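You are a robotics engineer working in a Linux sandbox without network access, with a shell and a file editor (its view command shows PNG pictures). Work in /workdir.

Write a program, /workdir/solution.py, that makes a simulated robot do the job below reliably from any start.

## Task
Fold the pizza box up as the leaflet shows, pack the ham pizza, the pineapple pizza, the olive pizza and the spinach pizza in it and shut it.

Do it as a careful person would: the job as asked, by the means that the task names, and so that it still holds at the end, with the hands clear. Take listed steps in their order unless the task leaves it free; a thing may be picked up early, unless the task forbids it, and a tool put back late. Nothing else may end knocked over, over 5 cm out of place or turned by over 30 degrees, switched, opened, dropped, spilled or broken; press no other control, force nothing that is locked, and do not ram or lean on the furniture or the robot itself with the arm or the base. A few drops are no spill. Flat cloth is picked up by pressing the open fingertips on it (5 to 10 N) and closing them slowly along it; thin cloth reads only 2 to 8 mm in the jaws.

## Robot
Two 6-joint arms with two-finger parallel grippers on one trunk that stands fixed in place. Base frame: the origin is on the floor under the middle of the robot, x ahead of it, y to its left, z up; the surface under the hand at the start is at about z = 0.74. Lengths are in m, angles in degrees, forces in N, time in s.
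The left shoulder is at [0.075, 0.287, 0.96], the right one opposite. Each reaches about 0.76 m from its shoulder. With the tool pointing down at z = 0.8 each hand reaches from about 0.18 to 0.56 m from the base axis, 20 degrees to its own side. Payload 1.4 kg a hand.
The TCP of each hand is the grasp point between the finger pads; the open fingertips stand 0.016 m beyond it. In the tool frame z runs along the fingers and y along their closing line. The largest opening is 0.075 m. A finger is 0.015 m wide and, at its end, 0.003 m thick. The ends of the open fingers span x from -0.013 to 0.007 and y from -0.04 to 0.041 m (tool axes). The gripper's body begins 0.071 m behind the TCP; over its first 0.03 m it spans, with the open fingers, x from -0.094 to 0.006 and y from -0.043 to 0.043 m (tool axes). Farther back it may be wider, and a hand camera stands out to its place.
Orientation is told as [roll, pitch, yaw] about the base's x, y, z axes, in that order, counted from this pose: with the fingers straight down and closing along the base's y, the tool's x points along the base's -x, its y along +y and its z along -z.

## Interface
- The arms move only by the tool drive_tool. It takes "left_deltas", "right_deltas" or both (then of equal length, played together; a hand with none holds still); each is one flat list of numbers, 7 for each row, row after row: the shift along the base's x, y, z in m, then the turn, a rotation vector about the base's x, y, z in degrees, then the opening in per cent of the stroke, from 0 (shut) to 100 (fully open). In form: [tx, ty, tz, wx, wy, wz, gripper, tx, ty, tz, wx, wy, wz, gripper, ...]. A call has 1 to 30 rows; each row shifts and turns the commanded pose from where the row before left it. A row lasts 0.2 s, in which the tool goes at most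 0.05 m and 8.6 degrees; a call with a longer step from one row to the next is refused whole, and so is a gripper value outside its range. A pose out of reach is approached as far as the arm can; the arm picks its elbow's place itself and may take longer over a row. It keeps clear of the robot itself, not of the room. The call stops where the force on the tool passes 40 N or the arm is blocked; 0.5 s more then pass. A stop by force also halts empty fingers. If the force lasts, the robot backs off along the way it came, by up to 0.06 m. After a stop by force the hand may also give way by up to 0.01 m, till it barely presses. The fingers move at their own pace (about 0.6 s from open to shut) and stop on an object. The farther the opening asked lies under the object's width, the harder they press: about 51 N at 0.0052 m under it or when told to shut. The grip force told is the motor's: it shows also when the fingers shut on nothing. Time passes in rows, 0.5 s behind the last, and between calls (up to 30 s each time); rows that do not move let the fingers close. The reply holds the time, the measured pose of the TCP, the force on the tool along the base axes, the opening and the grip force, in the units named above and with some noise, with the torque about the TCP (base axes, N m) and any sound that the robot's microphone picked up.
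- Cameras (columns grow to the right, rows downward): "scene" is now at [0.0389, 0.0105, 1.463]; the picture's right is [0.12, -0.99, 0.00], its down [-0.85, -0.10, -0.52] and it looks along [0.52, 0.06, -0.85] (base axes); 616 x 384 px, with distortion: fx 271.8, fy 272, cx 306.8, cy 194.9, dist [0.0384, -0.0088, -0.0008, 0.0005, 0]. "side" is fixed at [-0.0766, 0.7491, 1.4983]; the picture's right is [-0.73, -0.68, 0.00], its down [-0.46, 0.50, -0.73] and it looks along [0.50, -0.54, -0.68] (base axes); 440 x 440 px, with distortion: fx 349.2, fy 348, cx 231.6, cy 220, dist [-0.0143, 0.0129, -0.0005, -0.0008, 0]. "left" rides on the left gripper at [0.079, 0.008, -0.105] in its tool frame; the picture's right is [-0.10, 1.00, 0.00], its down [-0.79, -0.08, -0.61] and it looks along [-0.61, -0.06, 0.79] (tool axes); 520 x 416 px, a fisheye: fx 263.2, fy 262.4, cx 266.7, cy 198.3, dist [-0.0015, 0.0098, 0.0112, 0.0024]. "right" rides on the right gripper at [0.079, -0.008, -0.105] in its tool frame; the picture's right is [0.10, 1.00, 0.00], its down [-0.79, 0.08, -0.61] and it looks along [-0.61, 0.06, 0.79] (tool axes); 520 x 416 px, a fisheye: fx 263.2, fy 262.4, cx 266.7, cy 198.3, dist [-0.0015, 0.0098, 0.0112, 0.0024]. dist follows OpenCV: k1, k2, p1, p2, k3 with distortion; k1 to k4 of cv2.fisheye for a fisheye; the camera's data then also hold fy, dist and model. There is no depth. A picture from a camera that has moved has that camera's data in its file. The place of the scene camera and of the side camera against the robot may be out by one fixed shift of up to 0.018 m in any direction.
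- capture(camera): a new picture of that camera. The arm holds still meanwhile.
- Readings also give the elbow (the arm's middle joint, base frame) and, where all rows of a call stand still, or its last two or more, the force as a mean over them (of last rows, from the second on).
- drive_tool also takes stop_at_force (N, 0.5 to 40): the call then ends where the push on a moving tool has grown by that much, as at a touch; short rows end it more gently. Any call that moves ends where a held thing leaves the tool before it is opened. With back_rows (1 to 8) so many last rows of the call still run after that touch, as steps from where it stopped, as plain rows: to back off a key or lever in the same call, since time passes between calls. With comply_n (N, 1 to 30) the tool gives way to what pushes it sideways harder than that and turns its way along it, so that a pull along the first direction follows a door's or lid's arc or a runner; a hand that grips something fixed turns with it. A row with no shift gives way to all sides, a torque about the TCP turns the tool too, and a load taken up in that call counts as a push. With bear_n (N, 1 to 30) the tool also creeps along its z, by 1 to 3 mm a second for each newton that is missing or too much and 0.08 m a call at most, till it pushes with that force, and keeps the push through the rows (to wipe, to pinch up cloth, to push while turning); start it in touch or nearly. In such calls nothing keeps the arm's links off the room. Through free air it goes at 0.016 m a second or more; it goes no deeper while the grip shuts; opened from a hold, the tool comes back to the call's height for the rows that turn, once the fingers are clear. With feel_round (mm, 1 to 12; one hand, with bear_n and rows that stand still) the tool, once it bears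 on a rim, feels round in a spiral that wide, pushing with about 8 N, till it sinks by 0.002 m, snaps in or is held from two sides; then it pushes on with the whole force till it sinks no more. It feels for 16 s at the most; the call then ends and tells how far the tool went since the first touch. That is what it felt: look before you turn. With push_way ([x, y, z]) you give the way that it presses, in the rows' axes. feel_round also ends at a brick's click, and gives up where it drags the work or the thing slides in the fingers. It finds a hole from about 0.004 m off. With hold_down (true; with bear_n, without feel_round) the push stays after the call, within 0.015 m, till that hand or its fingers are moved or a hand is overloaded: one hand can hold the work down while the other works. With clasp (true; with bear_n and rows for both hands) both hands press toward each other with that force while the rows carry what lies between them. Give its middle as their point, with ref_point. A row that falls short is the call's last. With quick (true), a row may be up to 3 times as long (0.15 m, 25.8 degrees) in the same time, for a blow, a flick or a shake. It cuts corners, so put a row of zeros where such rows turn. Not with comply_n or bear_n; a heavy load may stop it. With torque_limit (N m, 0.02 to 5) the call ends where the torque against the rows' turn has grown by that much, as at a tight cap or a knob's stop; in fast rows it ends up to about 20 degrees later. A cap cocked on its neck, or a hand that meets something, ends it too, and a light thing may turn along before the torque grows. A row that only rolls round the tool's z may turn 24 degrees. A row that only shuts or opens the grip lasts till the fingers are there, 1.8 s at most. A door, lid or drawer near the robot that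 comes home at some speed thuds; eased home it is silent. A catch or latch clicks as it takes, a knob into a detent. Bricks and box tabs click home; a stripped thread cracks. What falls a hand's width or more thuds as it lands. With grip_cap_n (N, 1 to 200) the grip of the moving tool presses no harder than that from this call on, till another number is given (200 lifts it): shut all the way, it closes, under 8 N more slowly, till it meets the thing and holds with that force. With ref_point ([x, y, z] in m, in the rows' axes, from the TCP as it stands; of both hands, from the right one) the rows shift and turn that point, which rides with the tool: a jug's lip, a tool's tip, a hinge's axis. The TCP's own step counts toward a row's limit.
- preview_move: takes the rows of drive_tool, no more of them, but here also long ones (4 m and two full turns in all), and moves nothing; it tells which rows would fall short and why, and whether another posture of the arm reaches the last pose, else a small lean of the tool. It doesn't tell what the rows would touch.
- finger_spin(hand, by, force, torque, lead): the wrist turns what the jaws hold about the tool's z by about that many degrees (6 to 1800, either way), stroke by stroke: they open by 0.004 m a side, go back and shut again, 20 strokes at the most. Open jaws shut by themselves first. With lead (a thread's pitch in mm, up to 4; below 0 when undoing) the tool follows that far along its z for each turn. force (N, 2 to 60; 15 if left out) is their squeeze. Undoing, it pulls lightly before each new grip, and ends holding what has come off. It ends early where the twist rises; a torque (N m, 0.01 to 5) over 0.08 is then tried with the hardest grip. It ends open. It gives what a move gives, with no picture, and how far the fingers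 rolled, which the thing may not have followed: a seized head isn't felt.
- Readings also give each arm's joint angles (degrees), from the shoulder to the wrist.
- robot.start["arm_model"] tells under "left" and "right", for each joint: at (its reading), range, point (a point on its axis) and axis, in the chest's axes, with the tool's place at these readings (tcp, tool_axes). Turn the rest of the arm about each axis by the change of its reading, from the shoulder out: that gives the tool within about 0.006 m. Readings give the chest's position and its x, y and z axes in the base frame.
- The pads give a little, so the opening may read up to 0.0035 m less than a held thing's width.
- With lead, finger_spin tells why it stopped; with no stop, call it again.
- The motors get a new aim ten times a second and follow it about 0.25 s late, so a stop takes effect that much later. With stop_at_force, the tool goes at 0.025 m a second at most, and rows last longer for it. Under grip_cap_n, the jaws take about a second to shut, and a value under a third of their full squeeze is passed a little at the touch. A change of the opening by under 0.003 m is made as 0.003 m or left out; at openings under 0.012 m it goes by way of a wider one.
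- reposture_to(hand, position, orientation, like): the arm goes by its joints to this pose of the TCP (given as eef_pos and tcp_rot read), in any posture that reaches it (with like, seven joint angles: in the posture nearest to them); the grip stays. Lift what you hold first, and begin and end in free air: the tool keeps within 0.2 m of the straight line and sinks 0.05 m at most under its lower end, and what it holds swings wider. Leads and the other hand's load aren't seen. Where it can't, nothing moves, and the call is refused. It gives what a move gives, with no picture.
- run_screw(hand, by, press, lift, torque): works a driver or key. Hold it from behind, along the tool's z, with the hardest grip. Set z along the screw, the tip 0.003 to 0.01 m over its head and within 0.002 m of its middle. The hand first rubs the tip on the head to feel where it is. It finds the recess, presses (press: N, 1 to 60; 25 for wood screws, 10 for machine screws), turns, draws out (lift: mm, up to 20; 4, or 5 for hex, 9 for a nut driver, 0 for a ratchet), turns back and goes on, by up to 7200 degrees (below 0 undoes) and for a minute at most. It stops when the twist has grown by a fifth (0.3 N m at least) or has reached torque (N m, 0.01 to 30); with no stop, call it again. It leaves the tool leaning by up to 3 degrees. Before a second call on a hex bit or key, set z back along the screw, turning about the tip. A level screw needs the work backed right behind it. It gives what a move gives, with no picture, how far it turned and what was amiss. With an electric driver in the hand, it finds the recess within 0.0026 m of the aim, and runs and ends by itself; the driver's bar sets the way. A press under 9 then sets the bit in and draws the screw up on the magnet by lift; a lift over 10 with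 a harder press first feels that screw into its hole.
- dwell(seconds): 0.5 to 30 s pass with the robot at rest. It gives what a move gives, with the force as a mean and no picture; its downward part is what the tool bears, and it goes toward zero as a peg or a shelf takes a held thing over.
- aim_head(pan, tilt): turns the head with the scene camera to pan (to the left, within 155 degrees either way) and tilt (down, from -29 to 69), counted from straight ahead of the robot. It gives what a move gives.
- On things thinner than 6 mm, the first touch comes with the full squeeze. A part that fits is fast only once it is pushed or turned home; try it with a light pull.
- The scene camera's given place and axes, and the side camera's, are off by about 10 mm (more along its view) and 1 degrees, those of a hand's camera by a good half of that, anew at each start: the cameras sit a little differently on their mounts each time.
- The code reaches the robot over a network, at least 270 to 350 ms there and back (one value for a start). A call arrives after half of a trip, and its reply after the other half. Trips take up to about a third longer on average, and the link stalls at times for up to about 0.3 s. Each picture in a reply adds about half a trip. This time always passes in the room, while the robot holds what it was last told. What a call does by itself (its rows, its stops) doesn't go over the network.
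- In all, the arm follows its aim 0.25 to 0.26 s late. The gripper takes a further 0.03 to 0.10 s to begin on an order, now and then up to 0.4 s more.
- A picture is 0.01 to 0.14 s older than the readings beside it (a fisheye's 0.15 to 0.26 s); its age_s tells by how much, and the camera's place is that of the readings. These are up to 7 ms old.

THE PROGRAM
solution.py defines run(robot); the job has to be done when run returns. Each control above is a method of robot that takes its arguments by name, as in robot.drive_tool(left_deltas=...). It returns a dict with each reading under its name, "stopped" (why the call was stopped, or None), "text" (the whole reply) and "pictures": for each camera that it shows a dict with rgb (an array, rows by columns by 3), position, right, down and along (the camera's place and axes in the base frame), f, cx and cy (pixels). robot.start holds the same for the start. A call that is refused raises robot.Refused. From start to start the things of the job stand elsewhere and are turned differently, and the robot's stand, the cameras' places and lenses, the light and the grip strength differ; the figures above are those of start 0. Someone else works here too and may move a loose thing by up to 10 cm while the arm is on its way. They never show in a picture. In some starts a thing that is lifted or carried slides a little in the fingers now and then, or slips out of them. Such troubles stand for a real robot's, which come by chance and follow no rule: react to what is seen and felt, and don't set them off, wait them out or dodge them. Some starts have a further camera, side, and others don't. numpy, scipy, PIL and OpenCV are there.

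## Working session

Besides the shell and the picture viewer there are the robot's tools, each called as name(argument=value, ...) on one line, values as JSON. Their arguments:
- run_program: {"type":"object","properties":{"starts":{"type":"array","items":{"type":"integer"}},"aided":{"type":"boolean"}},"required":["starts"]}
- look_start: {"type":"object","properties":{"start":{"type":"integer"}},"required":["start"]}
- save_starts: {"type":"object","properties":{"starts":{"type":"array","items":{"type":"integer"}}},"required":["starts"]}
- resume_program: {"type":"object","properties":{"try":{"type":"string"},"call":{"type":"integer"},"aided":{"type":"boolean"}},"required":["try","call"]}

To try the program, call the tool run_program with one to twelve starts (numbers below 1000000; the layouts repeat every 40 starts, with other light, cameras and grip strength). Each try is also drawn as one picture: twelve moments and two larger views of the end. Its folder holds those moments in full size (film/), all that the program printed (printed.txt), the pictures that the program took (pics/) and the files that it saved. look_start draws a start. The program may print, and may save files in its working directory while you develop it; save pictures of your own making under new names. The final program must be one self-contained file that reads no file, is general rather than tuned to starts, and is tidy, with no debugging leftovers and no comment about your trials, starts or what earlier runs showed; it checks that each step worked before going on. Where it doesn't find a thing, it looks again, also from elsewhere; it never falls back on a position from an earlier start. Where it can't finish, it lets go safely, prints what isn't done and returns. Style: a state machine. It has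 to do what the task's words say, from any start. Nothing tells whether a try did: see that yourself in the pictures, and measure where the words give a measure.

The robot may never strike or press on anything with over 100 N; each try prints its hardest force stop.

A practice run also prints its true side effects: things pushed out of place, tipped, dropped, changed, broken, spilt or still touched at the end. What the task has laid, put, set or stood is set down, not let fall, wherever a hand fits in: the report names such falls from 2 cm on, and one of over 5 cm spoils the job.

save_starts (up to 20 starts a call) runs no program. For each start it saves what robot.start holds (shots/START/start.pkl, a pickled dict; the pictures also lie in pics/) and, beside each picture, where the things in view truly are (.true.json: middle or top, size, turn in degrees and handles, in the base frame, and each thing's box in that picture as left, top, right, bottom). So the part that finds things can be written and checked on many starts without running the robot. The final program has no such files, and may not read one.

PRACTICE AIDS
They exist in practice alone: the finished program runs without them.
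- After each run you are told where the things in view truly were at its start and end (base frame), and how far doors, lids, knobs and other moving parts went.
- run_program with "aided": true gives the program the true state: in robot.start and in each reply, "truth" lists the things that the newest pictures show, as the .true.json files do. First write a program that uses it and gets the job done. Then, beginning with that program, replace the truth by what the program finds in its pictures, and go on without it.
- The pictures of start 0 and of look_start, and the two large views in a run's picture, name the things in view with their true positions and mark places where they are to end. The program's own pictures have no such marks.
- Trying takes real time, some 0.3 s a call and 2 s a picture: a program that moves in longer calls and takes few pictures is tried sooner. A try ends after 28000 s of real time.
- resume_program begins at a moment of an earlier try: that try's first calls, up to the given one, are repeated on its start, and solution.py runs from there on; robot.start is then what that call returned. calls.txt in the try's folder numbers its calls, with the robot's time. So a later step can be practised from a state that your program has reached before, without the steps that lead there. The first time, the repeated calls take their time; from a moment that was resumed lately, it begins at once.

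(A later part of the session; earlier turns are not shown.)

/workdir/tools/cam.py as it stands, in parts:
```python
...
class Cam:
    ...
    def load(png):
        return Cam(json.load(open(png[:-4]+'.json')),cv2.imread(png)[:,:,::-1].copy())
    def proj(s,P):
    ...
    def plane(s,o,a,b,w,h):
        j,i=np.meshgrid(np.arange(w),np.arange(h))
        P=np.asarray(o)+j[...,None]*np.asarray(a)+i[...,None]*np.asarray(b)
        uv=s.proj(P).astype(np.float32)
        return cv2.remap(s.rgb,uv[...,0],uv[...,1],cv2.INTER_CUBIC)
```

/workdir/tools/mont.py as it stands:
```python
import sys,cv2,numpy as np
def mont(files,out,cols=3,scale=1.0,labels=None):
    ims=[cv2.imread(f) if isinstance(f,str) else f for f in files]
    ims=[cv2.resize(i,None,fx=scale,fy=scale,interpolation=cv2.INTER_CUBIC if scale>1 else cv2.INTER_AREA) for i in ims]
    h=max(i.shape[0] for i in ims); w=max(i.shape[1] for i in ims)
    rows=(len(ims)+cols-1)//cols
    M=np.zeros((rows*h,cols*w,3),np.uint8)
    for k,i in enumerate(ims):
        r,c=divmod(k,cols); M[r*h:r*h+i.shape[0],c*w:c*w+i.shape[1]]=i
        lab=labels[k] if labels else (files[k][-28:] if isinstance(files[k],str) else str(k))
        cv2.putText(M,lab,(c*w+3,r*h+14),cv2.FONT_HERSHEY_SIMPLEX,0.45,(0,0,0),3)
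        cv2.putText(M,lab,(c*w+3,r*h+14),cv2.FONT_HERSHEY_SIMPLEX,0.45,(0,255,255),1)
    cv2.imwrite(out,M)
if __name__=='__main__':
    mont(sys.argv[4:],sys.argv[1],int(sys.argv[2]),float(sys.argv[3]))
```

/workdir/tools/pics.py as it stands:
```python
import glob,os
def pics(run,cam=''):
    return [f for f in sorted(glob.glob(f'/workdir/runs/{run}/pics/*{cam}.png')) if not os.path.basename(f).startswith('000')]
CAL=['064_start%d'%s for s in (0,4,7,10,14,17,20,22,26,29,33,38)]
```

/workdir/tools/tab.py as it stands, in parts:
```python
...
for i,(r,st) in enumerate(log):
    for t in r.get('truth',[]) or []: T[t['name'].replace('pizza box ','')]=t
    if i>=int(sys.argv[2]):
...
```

View /workdir/tmp/m.png

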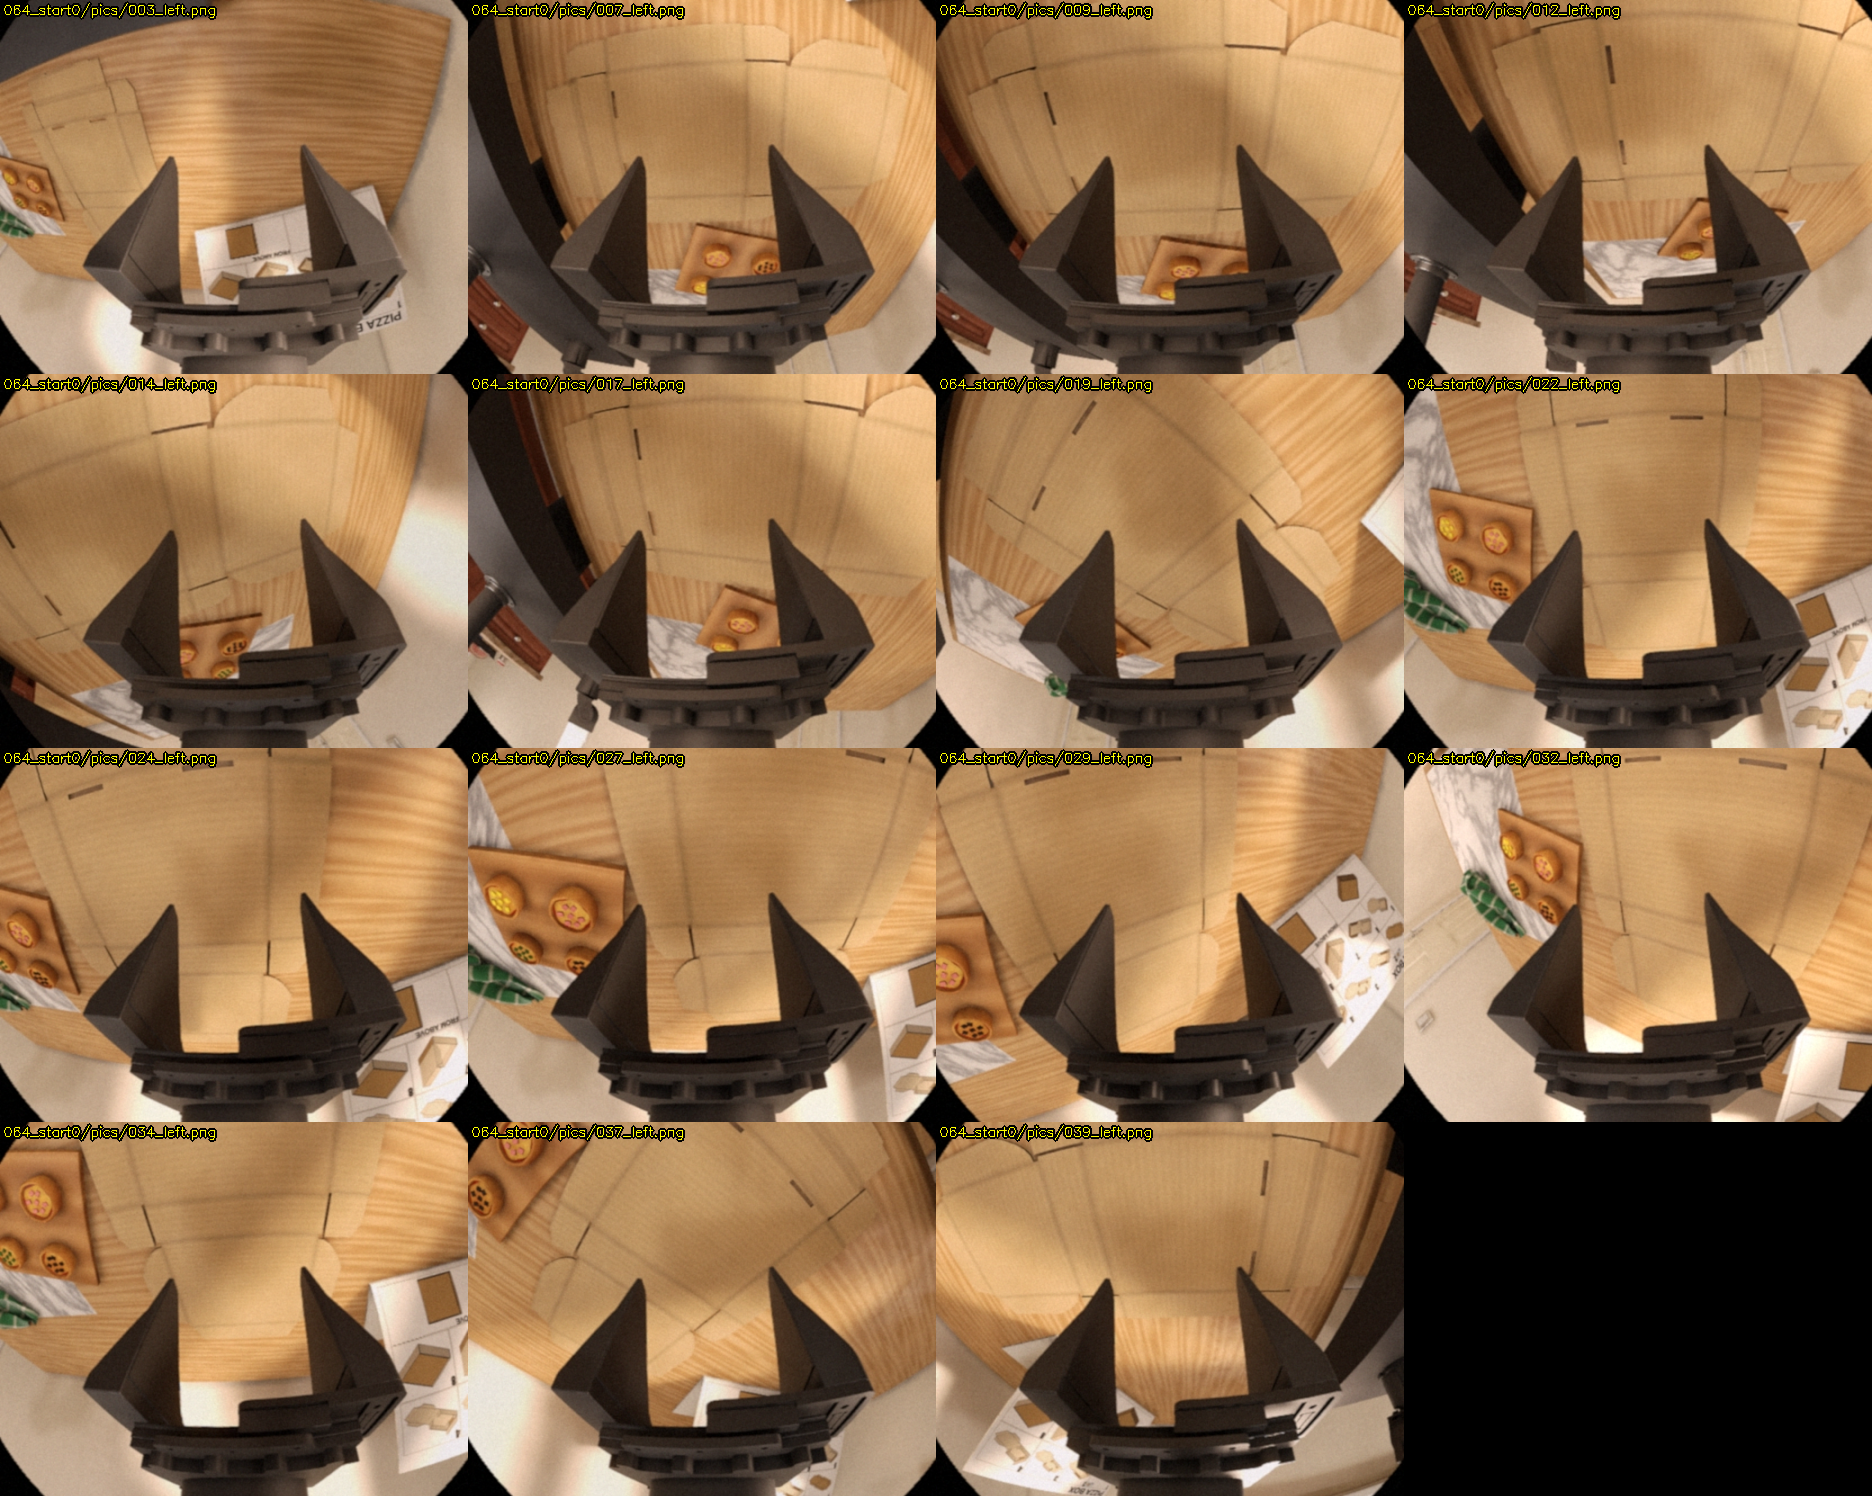

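```bash
cd /workdir; cat > tools/data.py <<'E'
import sys,pickle,glob,os,json,numpy as np,cv2
sys.path.insert(0,'/workdir/tools')
from scipy.spatial.transform import Rotation as Ro
from cam import Cam
from mont import mont
from pics import *
def calls(run):
    return [l for l in open(f'/workdir/runs/{run}/calls.txt')]
def shots(run,cam):
    """(Cam, reply, truth dict) for each capture of that camera in the run's own part"""
    log=pickle.load(open(f'/workdir/runs/{run}/log.pkl','rb'))
    lines=[l.split() for l in calls(run) if l.strip() and l.split()[0].rstrip(':').isdigit()]
    return log,lines
E
head -12 runs/064_start0/calls.txt | cut -c1-200; python3 - <<'E'
import pickle
log=pickle.load(open('/workdir/runs/064_start0/log.pkl','rb'))
print(len(log)); 
for i in (1,2,3,7): print(i,{k:v for k,v in log[i][0].items() if k not in('truth',)})
E
```

```text
1 3.8 s drive_tool
2 4.2 s capture
3 4.8 s capture
4 5.4 s capture
5 9.9 s drive_tool
6 10.2 s capture
7 12.8 s drive_tool
8 13.2 s capture
9 15.8 s drive_tool
10 16.2 s capture
11 19.5 s drive_tool
12 19.9 s capture
58
1 {'stopped': None, 'text': "clock: 3.8\nleft_eef_pos: [0.2481, 0.4539, 0.9948]\nleft_tcp_rot: [0.6, 0.7, 0.2]\nleft_wrist_force: [-2.7, -4.7, -3.2]\nleft_mean force: [-3.59, -2.76, -3.29]\nleft_moment: [0.01, 0.08, 0.06]\nleft_width: 0.0749\nleft_grasp_force: 0.0\nleft_joint angles: [-33.1, 1.6, 0.0, 99.8, 78.9, 90.9, -32.9]\nleft_elbow: [0.0829, 0.3151, 1.224]\nright_eef_pos: [0.2502, -0.4535, 0.9938]\nright_tcp_rot: [-0.3, 0.3, 0.1]\nright_wrist_force: [-4.2, 4.7, -3.5]\nright_mean force: [-4.37, 3.96, -3.94]\nright_moment: [-0.01, -0.05, -0.06]\nright_width: 0.0749\nright_grasp_force: 0.0\nright_joint angles: [-33.0, 1.8, 0.0, 99.7, 78.6, 90.4, -33.1]\nright_elbow: [0.084, -0.3149, 1.2241]\nleft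 joints allow a turn about the tool's z of: [80.0, -160.0]\nright joints allow a turn about the tool's z of: [160.0, -80.0]\nchest position: [-0.0, -0.0002, 0.96]\nchest axes: [[1.0, 0.0, 0.0], [0.0, 1.0, 0.0], [0.0, 0.0, 1.0]]\nhead pan, tilt: [7.0, 58.6]", 'clock': 3.8, 'left_eef_pos': [0.2481, 0.4539, 0.9948], 'left_tcp_rot': [0.6, 0.7, 0.2], 'left_wrist_force': [-2.7, -4.7, -3.2], 'left_mean force': [-3.59, -2.76, -3.29], 'left_moment': [0.01, 0.08, 0.06], 'left_width': 0.0749, 'left_grasp_force': 0.0, 'left_joint angles': [-33.1, 1.6, 0.0, 99.8, 78.9, 90.9, -32.9], 'left_elbow': [0.0829, 0.3151, 1.224], 'right_eef_pos': [0.2502, -0.4535, 0.9938], 'right_tcp_rot': [-0.3, 0.3, 0.1], 'right_wrist_force': [-4.2, 4.7, -3.5], 'right_mean force': [-4.37, 3.96, -3.94], 'right_moment': [-0.01, -0.05, -0.06], 'right_width': 0.0749, 'right_grasp_force': 0.0, 'right_joint angles': [-33.0, 1.8, 0.0, 99.7, 78.6, 90.4, -33.1], 'right_elbow': [0.084, -0.3149, 1.2241], "left joints allow a turn about the tool's z of": [80.0, -160.0], "right joints allow a turn about the tool's z of": [160.0, -80.0], 'chest position': [-0.0, -0.0002, 0.96], 'chest axes': [[1.0, 0.0, 0.0], [0.0, 1.0, 0.0], [0.0, 0.0, 1.0]], 'head pan, tilt': [7.0, 58.6]}
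2 {'stopped': None, 'text': 'taken', 'taken': ''}
3 {'stopped': None, 'text': 'taken', 'taken': ''}
7 {'stopped': None, 'text': "clock: 12.8\nleft_eef_pos: [0.4147, 0.1822, 0.8469]\nleft_tcp_rot: [0.1, 0.2, -89.7]\nleft_wrist_force: [0.4, -0.3, 2.1]\nleft_mean force: [0.48, -1.27, 2.33]\nleft_moment: [0.07, 0.04, 0.07]\nleft_width: 0.0749\nleft_grasp_force: 0.1\nleft_joint angles: [24.6, 31.5, 0.0, 95.2, 53.3, 90.2, -65.1]\nleft_elbow: [0.203, 0.2338, 1.185]\nright_eef_pos: [0.2507, -0.4539, 0.9945]\nright_tcp_rot: [-0.4, 0.2, 0.1]\nright_wrist_force: [-3.8, 3.9, -3.1]\nright_mean force: [-3.75, 3.52, -3.32]\nright_moment: [-0.01, -0.05, -0.07]\nright_width: 0.0749\nright_grasp_force: 0.0\nright_joint angles: [-33.0, 1.9, 0.0, 99.5, 78.6, 90.4, -33.1]\nright_elbow: [0.084, -0.3159, 1.2241]\nleft joints allow a turn about the tool's z of: [50.0, -190.0]\nchest position: [-0.0, -0.0002, 0.96]\nchest axes: [[1.0, 0.0, 0.0], [0.0, 1.0, 0.0], [0.0, 0.0, 1.0]]\nhead pan, tilt: [7.0, 58.6]", 'clock': 12.8, 'left_eef_pos': [0.4147, 0.1822, 0.8469], 'left_tcp_rot': [0.1, 0.2, -89.7], 'left_wrist_force': [0.4, -0.3, 2.1], 'left_mean force': [0.48, -1.27, 2.33], 'left_moment': [0.07, 0.04, 0.07], 'left_width': 0.0749, 'left_grasp_force': 0.1, 'left_joint angles': [24.6, 31.5, 0.0, 95.2, 53.3, 90.2, -65.1], 'left_elbow': [0.203, 0.2338, 1.185], 'right_eef_pos': [0.2507, -0.4539, 0.9945], 'right_tcp_rot': [-0.4, 0.2, 0.1], 'right_wrist_force': [-3.8, 3.9, -3.1], 'right_mean force': [-3.75, 3.52, -3.32], 'right_moment': [-0.01, -0.05, -0.07], 'right_width': 0.0749, 'right_grasp_force': 0.0, 'right_joint angles': [-33.0, 1.9, 0.0, 99.5, 78.6, 90.4, -33.1], 'right_elbow': [0.084, -0.3159, 1.2241], "left joints allow a turn about the tool's z of": [50.0, -190.0], 'chest position': [-0.0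, -0.0002, 0.96], 'chest axes': [[1.0, 0.0, 0.0], [0.0, 1.0, 0.0], [0.0, 0.0, 1.0]], 'head pan, tilt': [7.0, 58.6]}
```

```bash
cd /workdir; cat > tools/data.py <<'E'
import sys,pickle,glob,os,json,numpy as np,cv2
sys.path.insert(0,'/workdir/tools')
from scipy.spatial.transform import Rotation as Ro
from cam import Cam
from mont import mont
from pics import *
np.set_printoptions(precision=3,suppress=True,linewidth=200)
def shots(run):
    """list of dict(file, cam name, reply, truth) for each picture of a dev run"""
    log=pickle.load(open(f'/workdir/runs/{run}/log.pkl','rb'))
    T={}; out=[]; last=None
    for i,(r,_) in enumerate(log):
        for t in r.get('truth',[]) or []: T[t['name'].replace('pizza box ','')]=t
        if 'left_eef_pos' in r: last=r
        if 'taken' in r: out.append(dict(call=i,reply=last,T=dict(T),seen=[t['name'].replace('pizza box ','') for t in r.get('truth',[]) or []]))
    f=pics(run); out=out[len(out)-len(f):] if f else []
    for o,x in zip(out,f): o['file']=x; o['cam']=x[:-4].split('_')[-1]; o['run']=run
    return out
def boxframe(T):
    t=T['pizza box']; return np.array([*t['centre'][:2],0.74]),Ro.from_euler('z',t['yaw']+90,degrees=True).as_matrix()
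E
python3 - <<'E'
import sys; sys.path.insert(0,'tools')
from data import *
S=shots('064_start0'); ims=[]
for k in (4,5,9):
    s=S[k]; o,R=boxframe(s['T']); c=Cam.load(s['file'])
    im=c.plane(o+R@np.array([-0.22,0.17,0.003]),R[:,0]*0.0004,-R[:,1]*0.0004,1500,850)
    lab=cv2.cvtColor(im,cv2.COLOR_RGB2LAB).astype(float)
    ims.append(im[:,:,::-1].copy())
mont(ims[:2],'tmp/m.png',1,1.0)
print([ (s['cam'],s['call']) for s in S])
E
```

```text
[('scene', 2), ('left', 3), ('right', 4), ('left', 6), ('left', 8), ('left', 10), ('left', 12), ('left', 14), ('left', 16), ('left', 18), ('left', 20), ('left', 22), ('left', 24), ('left', 26), ('left', 28), ('left', 30), ('left', 32), ('right', 35), ('right', 37), ('right', 39), ('right', 41), ('right', 43), ('right', 45), ('right', 47), ('right', 49), ('right', 51), ('right', 53), ('right', 55), ('scene', 57)]
```

View /workdir/tmp/m.png

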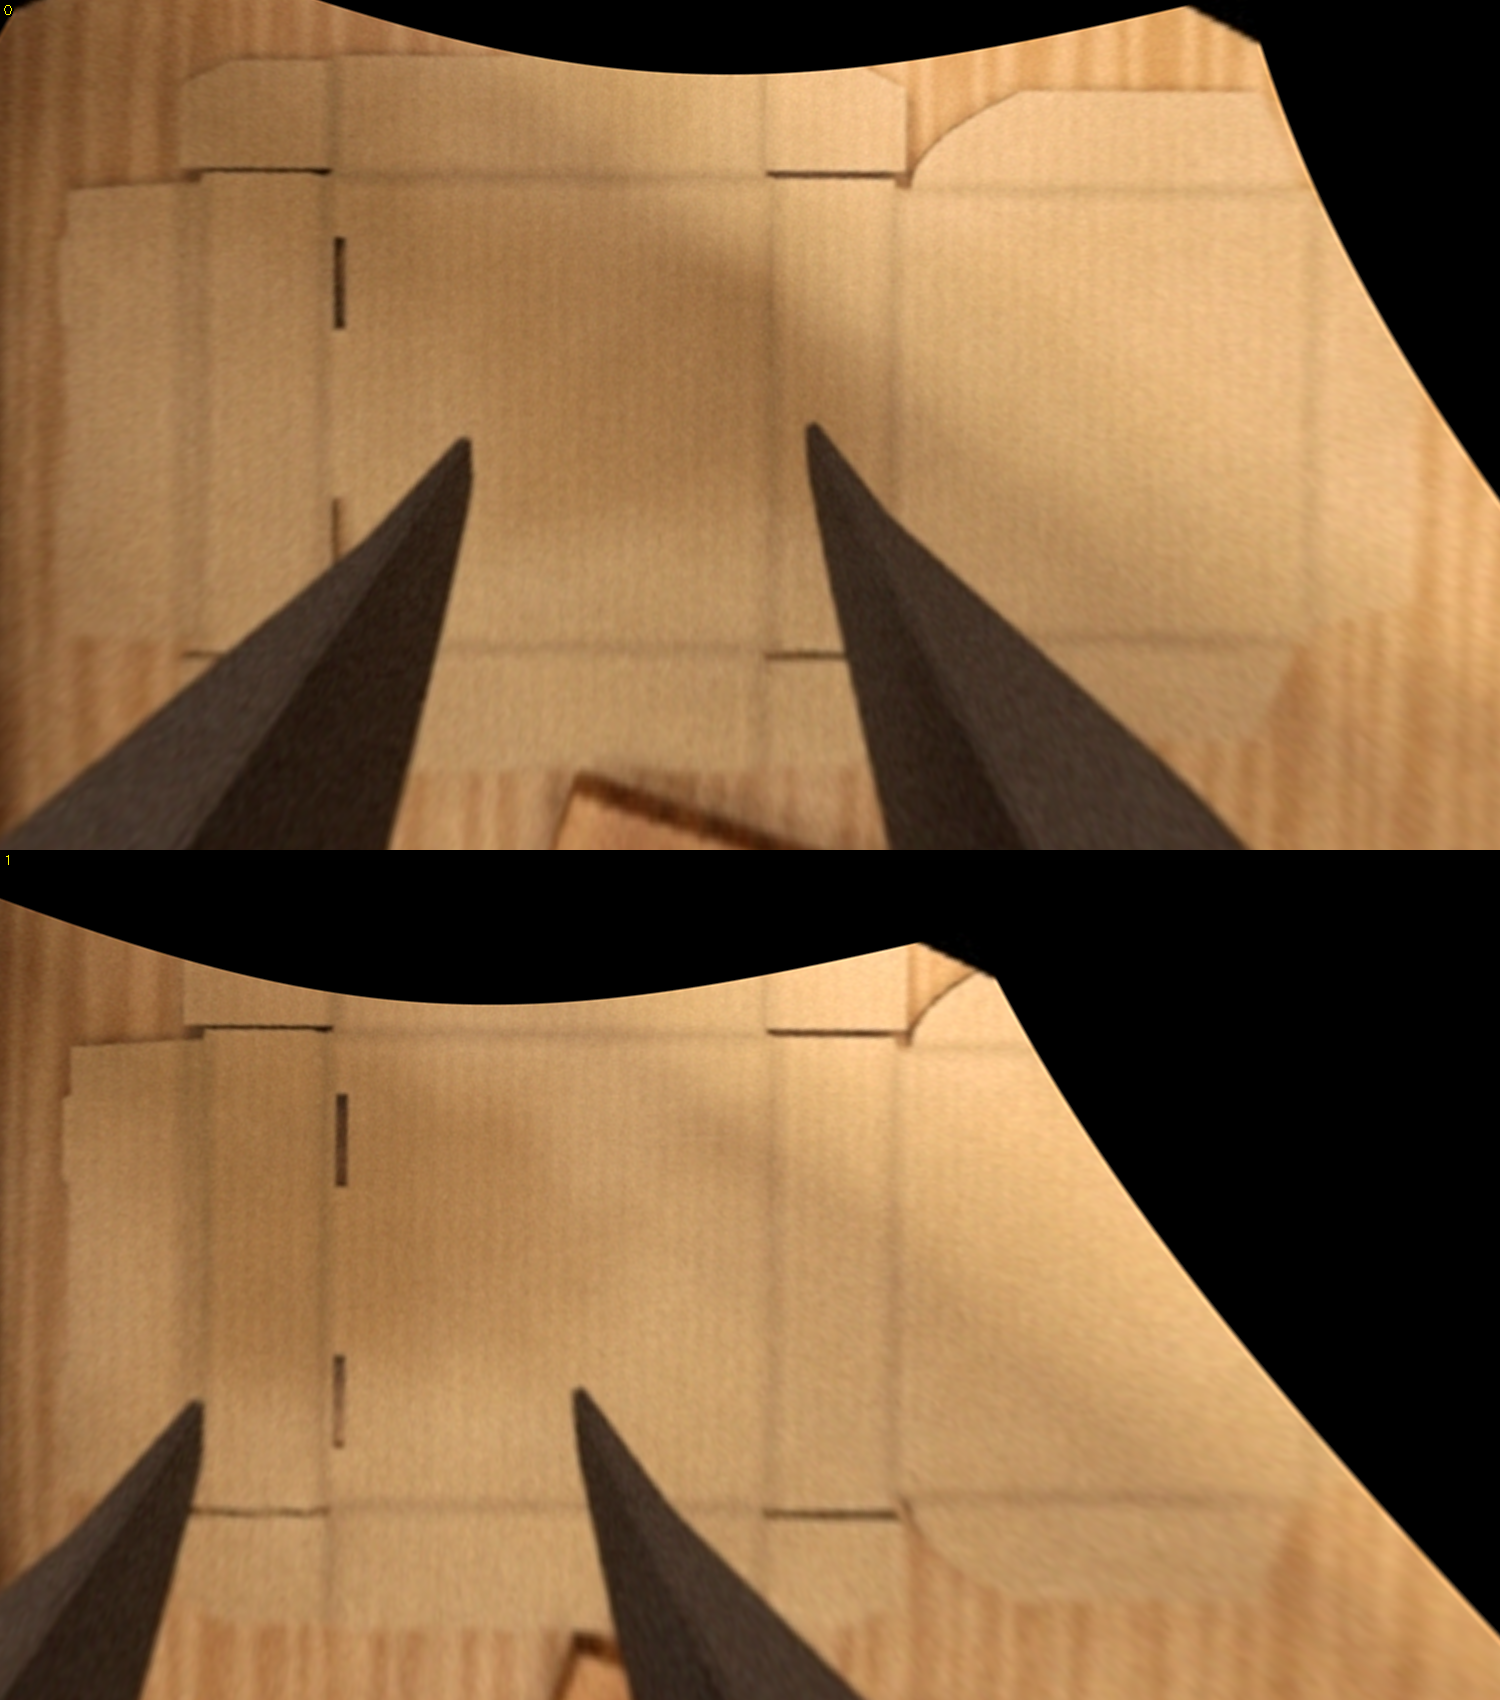

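```bash
cd /workdir; python3 - <<'E'
import sys; sys.path.insert(0,'tools')
from data import *
ims=[]
for run in CAL[:6]:
    S=shots(run)
    for k in (3,0):
        s=S[k]; c=Cam.load(s['file'])
        L=np.log(cv2.GaussianBlur(c.rgb.astype(np.float32),(0,0),1.2)+4)
        rg=L[...,0]-L[...,1]; gb=L[...,1]-L[...,2]
        o,R=boxframe(s['T']); x,y=c.proj(o).astype(int)
        f=(rg-0.35*gb); f=f-np.median(f[y-15:y+15,x-15:x+15])
        g=np.clip(128+f*1500,0,255).astype(np.uint8)
        a=c.rgb[:,:,::-1].copy(); g=cv2.cvtColor(g,cv2.COLOR_GRAY2BGR)
        if k==0: a=a[:,60:580]; g=g[:,60:580]
        ims+=[a,g]
mont(ims,'tmp/m.png',4,0.75)
E
```

```text
(no output)
```

View /workdir/tmp/m.png

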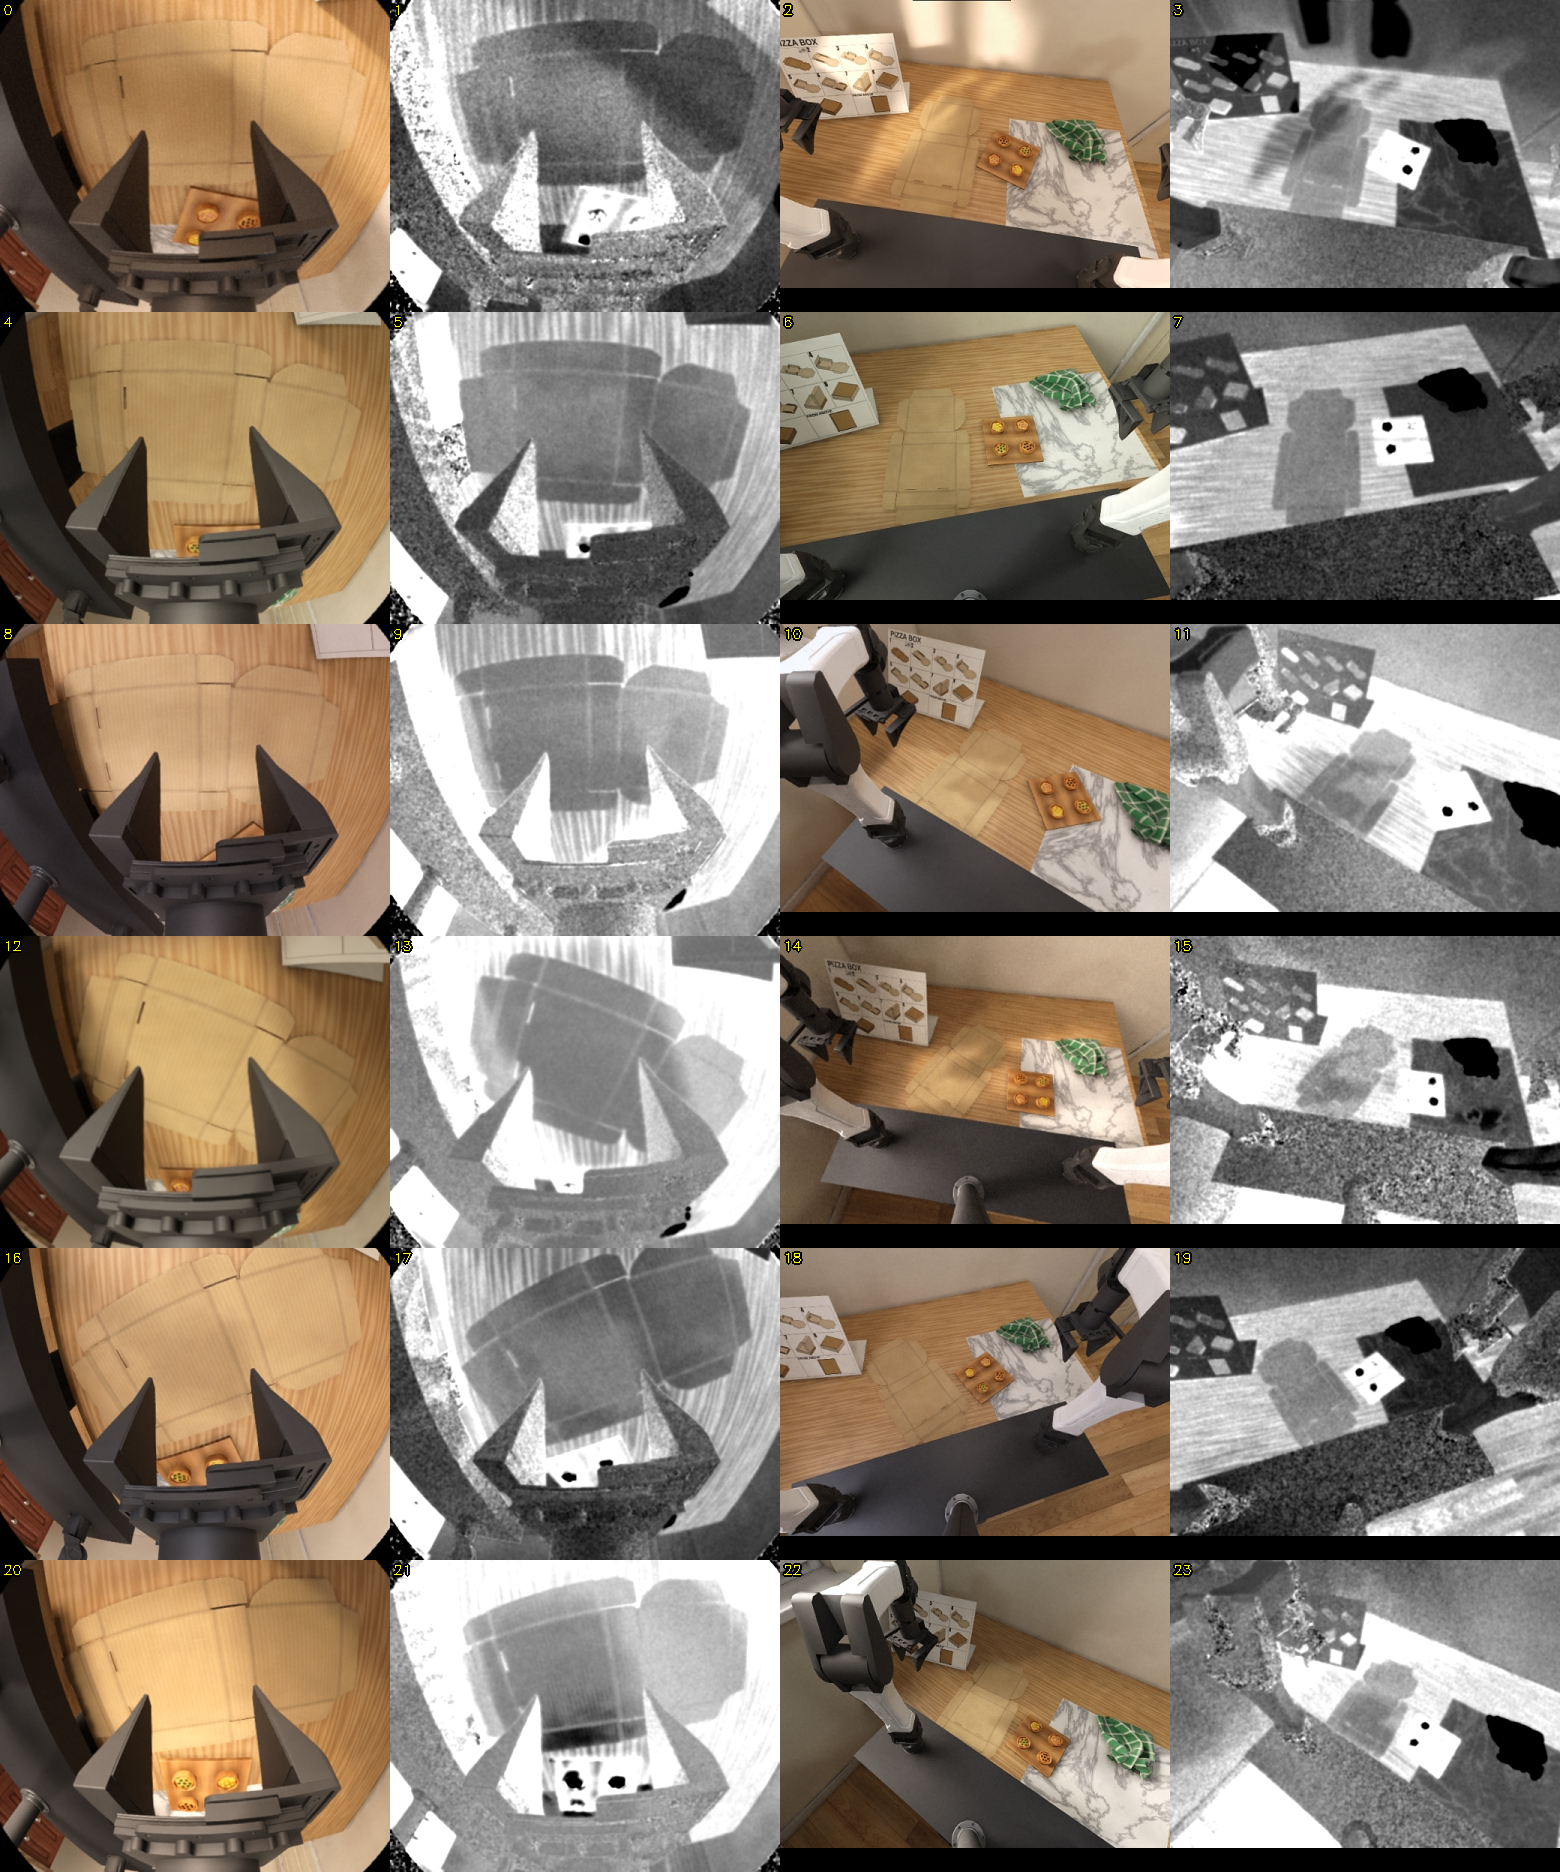

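```bash
cd /workdir; for r in runs/0[3-6]*; do n=$(ls $r/pics/*.png | grep -v 000_ | wc -l); [ $n -gt 0 ] && echo $r $(ls $r/pics/*.png | grep -v 000_ | xargs -n1 basename | tr '\n' ' ' | cut -c1-150); done | grep -v 064_
```

```text
runs/030_start0 092_scene.png
runs/031_start0 093_scene.png 100_scene.png 127_scene.png 161_left.png 165_left.png 167_left.png 170_scene.png
runs/032_start0 102_scene.png
runs/033_start0 103_scene.png 134_scene.png 160_left.png 162_left.png
runs/034_start0 141_left.png 143_left.png
runs/035_start0 144_left.png
runs/036_start0 145_left.png 166_left.png 183_left.png
runs/037_start0 170_left.png 184_left.png
runs/038_start0 103_scene.png 109_left.png 113_scene.png 119_left.png 123_scene.png
runs/039_start0 124_scene.png 176_scene.png
runs/040_start0 125_scene.png 181_scene.png
runs/041_start0 182_scene.png 225_left.png
runs/042_start0 125_scene.png
runs/043_start0 230_left.png
runs/044_start0 231_left.png 254_left.png 268_left.png
runs/045_start0 232_left.png 257_left.png
runs/046_start0 266_left.png 271_left.png 273_left.png 275_left.png
runs/047_start0 281_left.png 289_left.png
runs/048_start0 294_left.png 302_left.png 304_left.png
runs/049_start0 293_left.png
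runs/050_start0 302_left.png 303_scene.png
runs/051_start0 308_left.png 312_left.png
runs/052_start0 321_left.png
runs/053_start0 323_left.png 326_left.png 328_left.png 330_left.png 337_left.png 339_scene.png
runs/054_start0 340_scene.png 369_left.png 393_left.png
runs/055_start0 395_left.png 420_left.png 422_scene.png
runs/056_start0 424_scene.png 439_scene.png 441_left.png
runs/057_start0 425_scene.png 440_scene.png
runs/058_start0 440_scene.png
runs/059_start0 440_scene.png
runs/060_start0 441_scene.png 451_left.png 453_left.png 455_left.png 457_left.png 462_left.png 465_scene.png 467_scene.png
runs/061_start0 442_scene.png 477_scene.png
runs/062_start0 478_scene.png 488_left.png
runs/063_start0 500_left.png 502_left.png 504_left.png 506_left.png 512_left.png 515_scene.png 517_scene.png
```

```bash
cd /workdir; python3 - <<'E'
import sys; sys.path.insert(0,'tools')
from data import *
F='038/113_scene 038/123_scene 041/182_scene 053/339_scene 055/422_scene 059/440_scene 061/477_scene 063/517_scene 043/230_left 044/231_left 053/337_left 054/393_left 055/395_left 055/420_left 056/441_left 060/451_left'.split()
ims=[]
for f in F:
    r,n=f.split('/'); im=cv2.imread(f'runs/{r}_start0/pics/{n}.png')
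    if 'scene' in n: im=cv2.resize(im[90:298,140:400],None,fx=2,fy=2,interpolation=cv2.INTER_CUBIC)
    ims.append(im)
mont(ims,'tmp/m.png',4,0.9,F)
E
```

```text
(no output)
```

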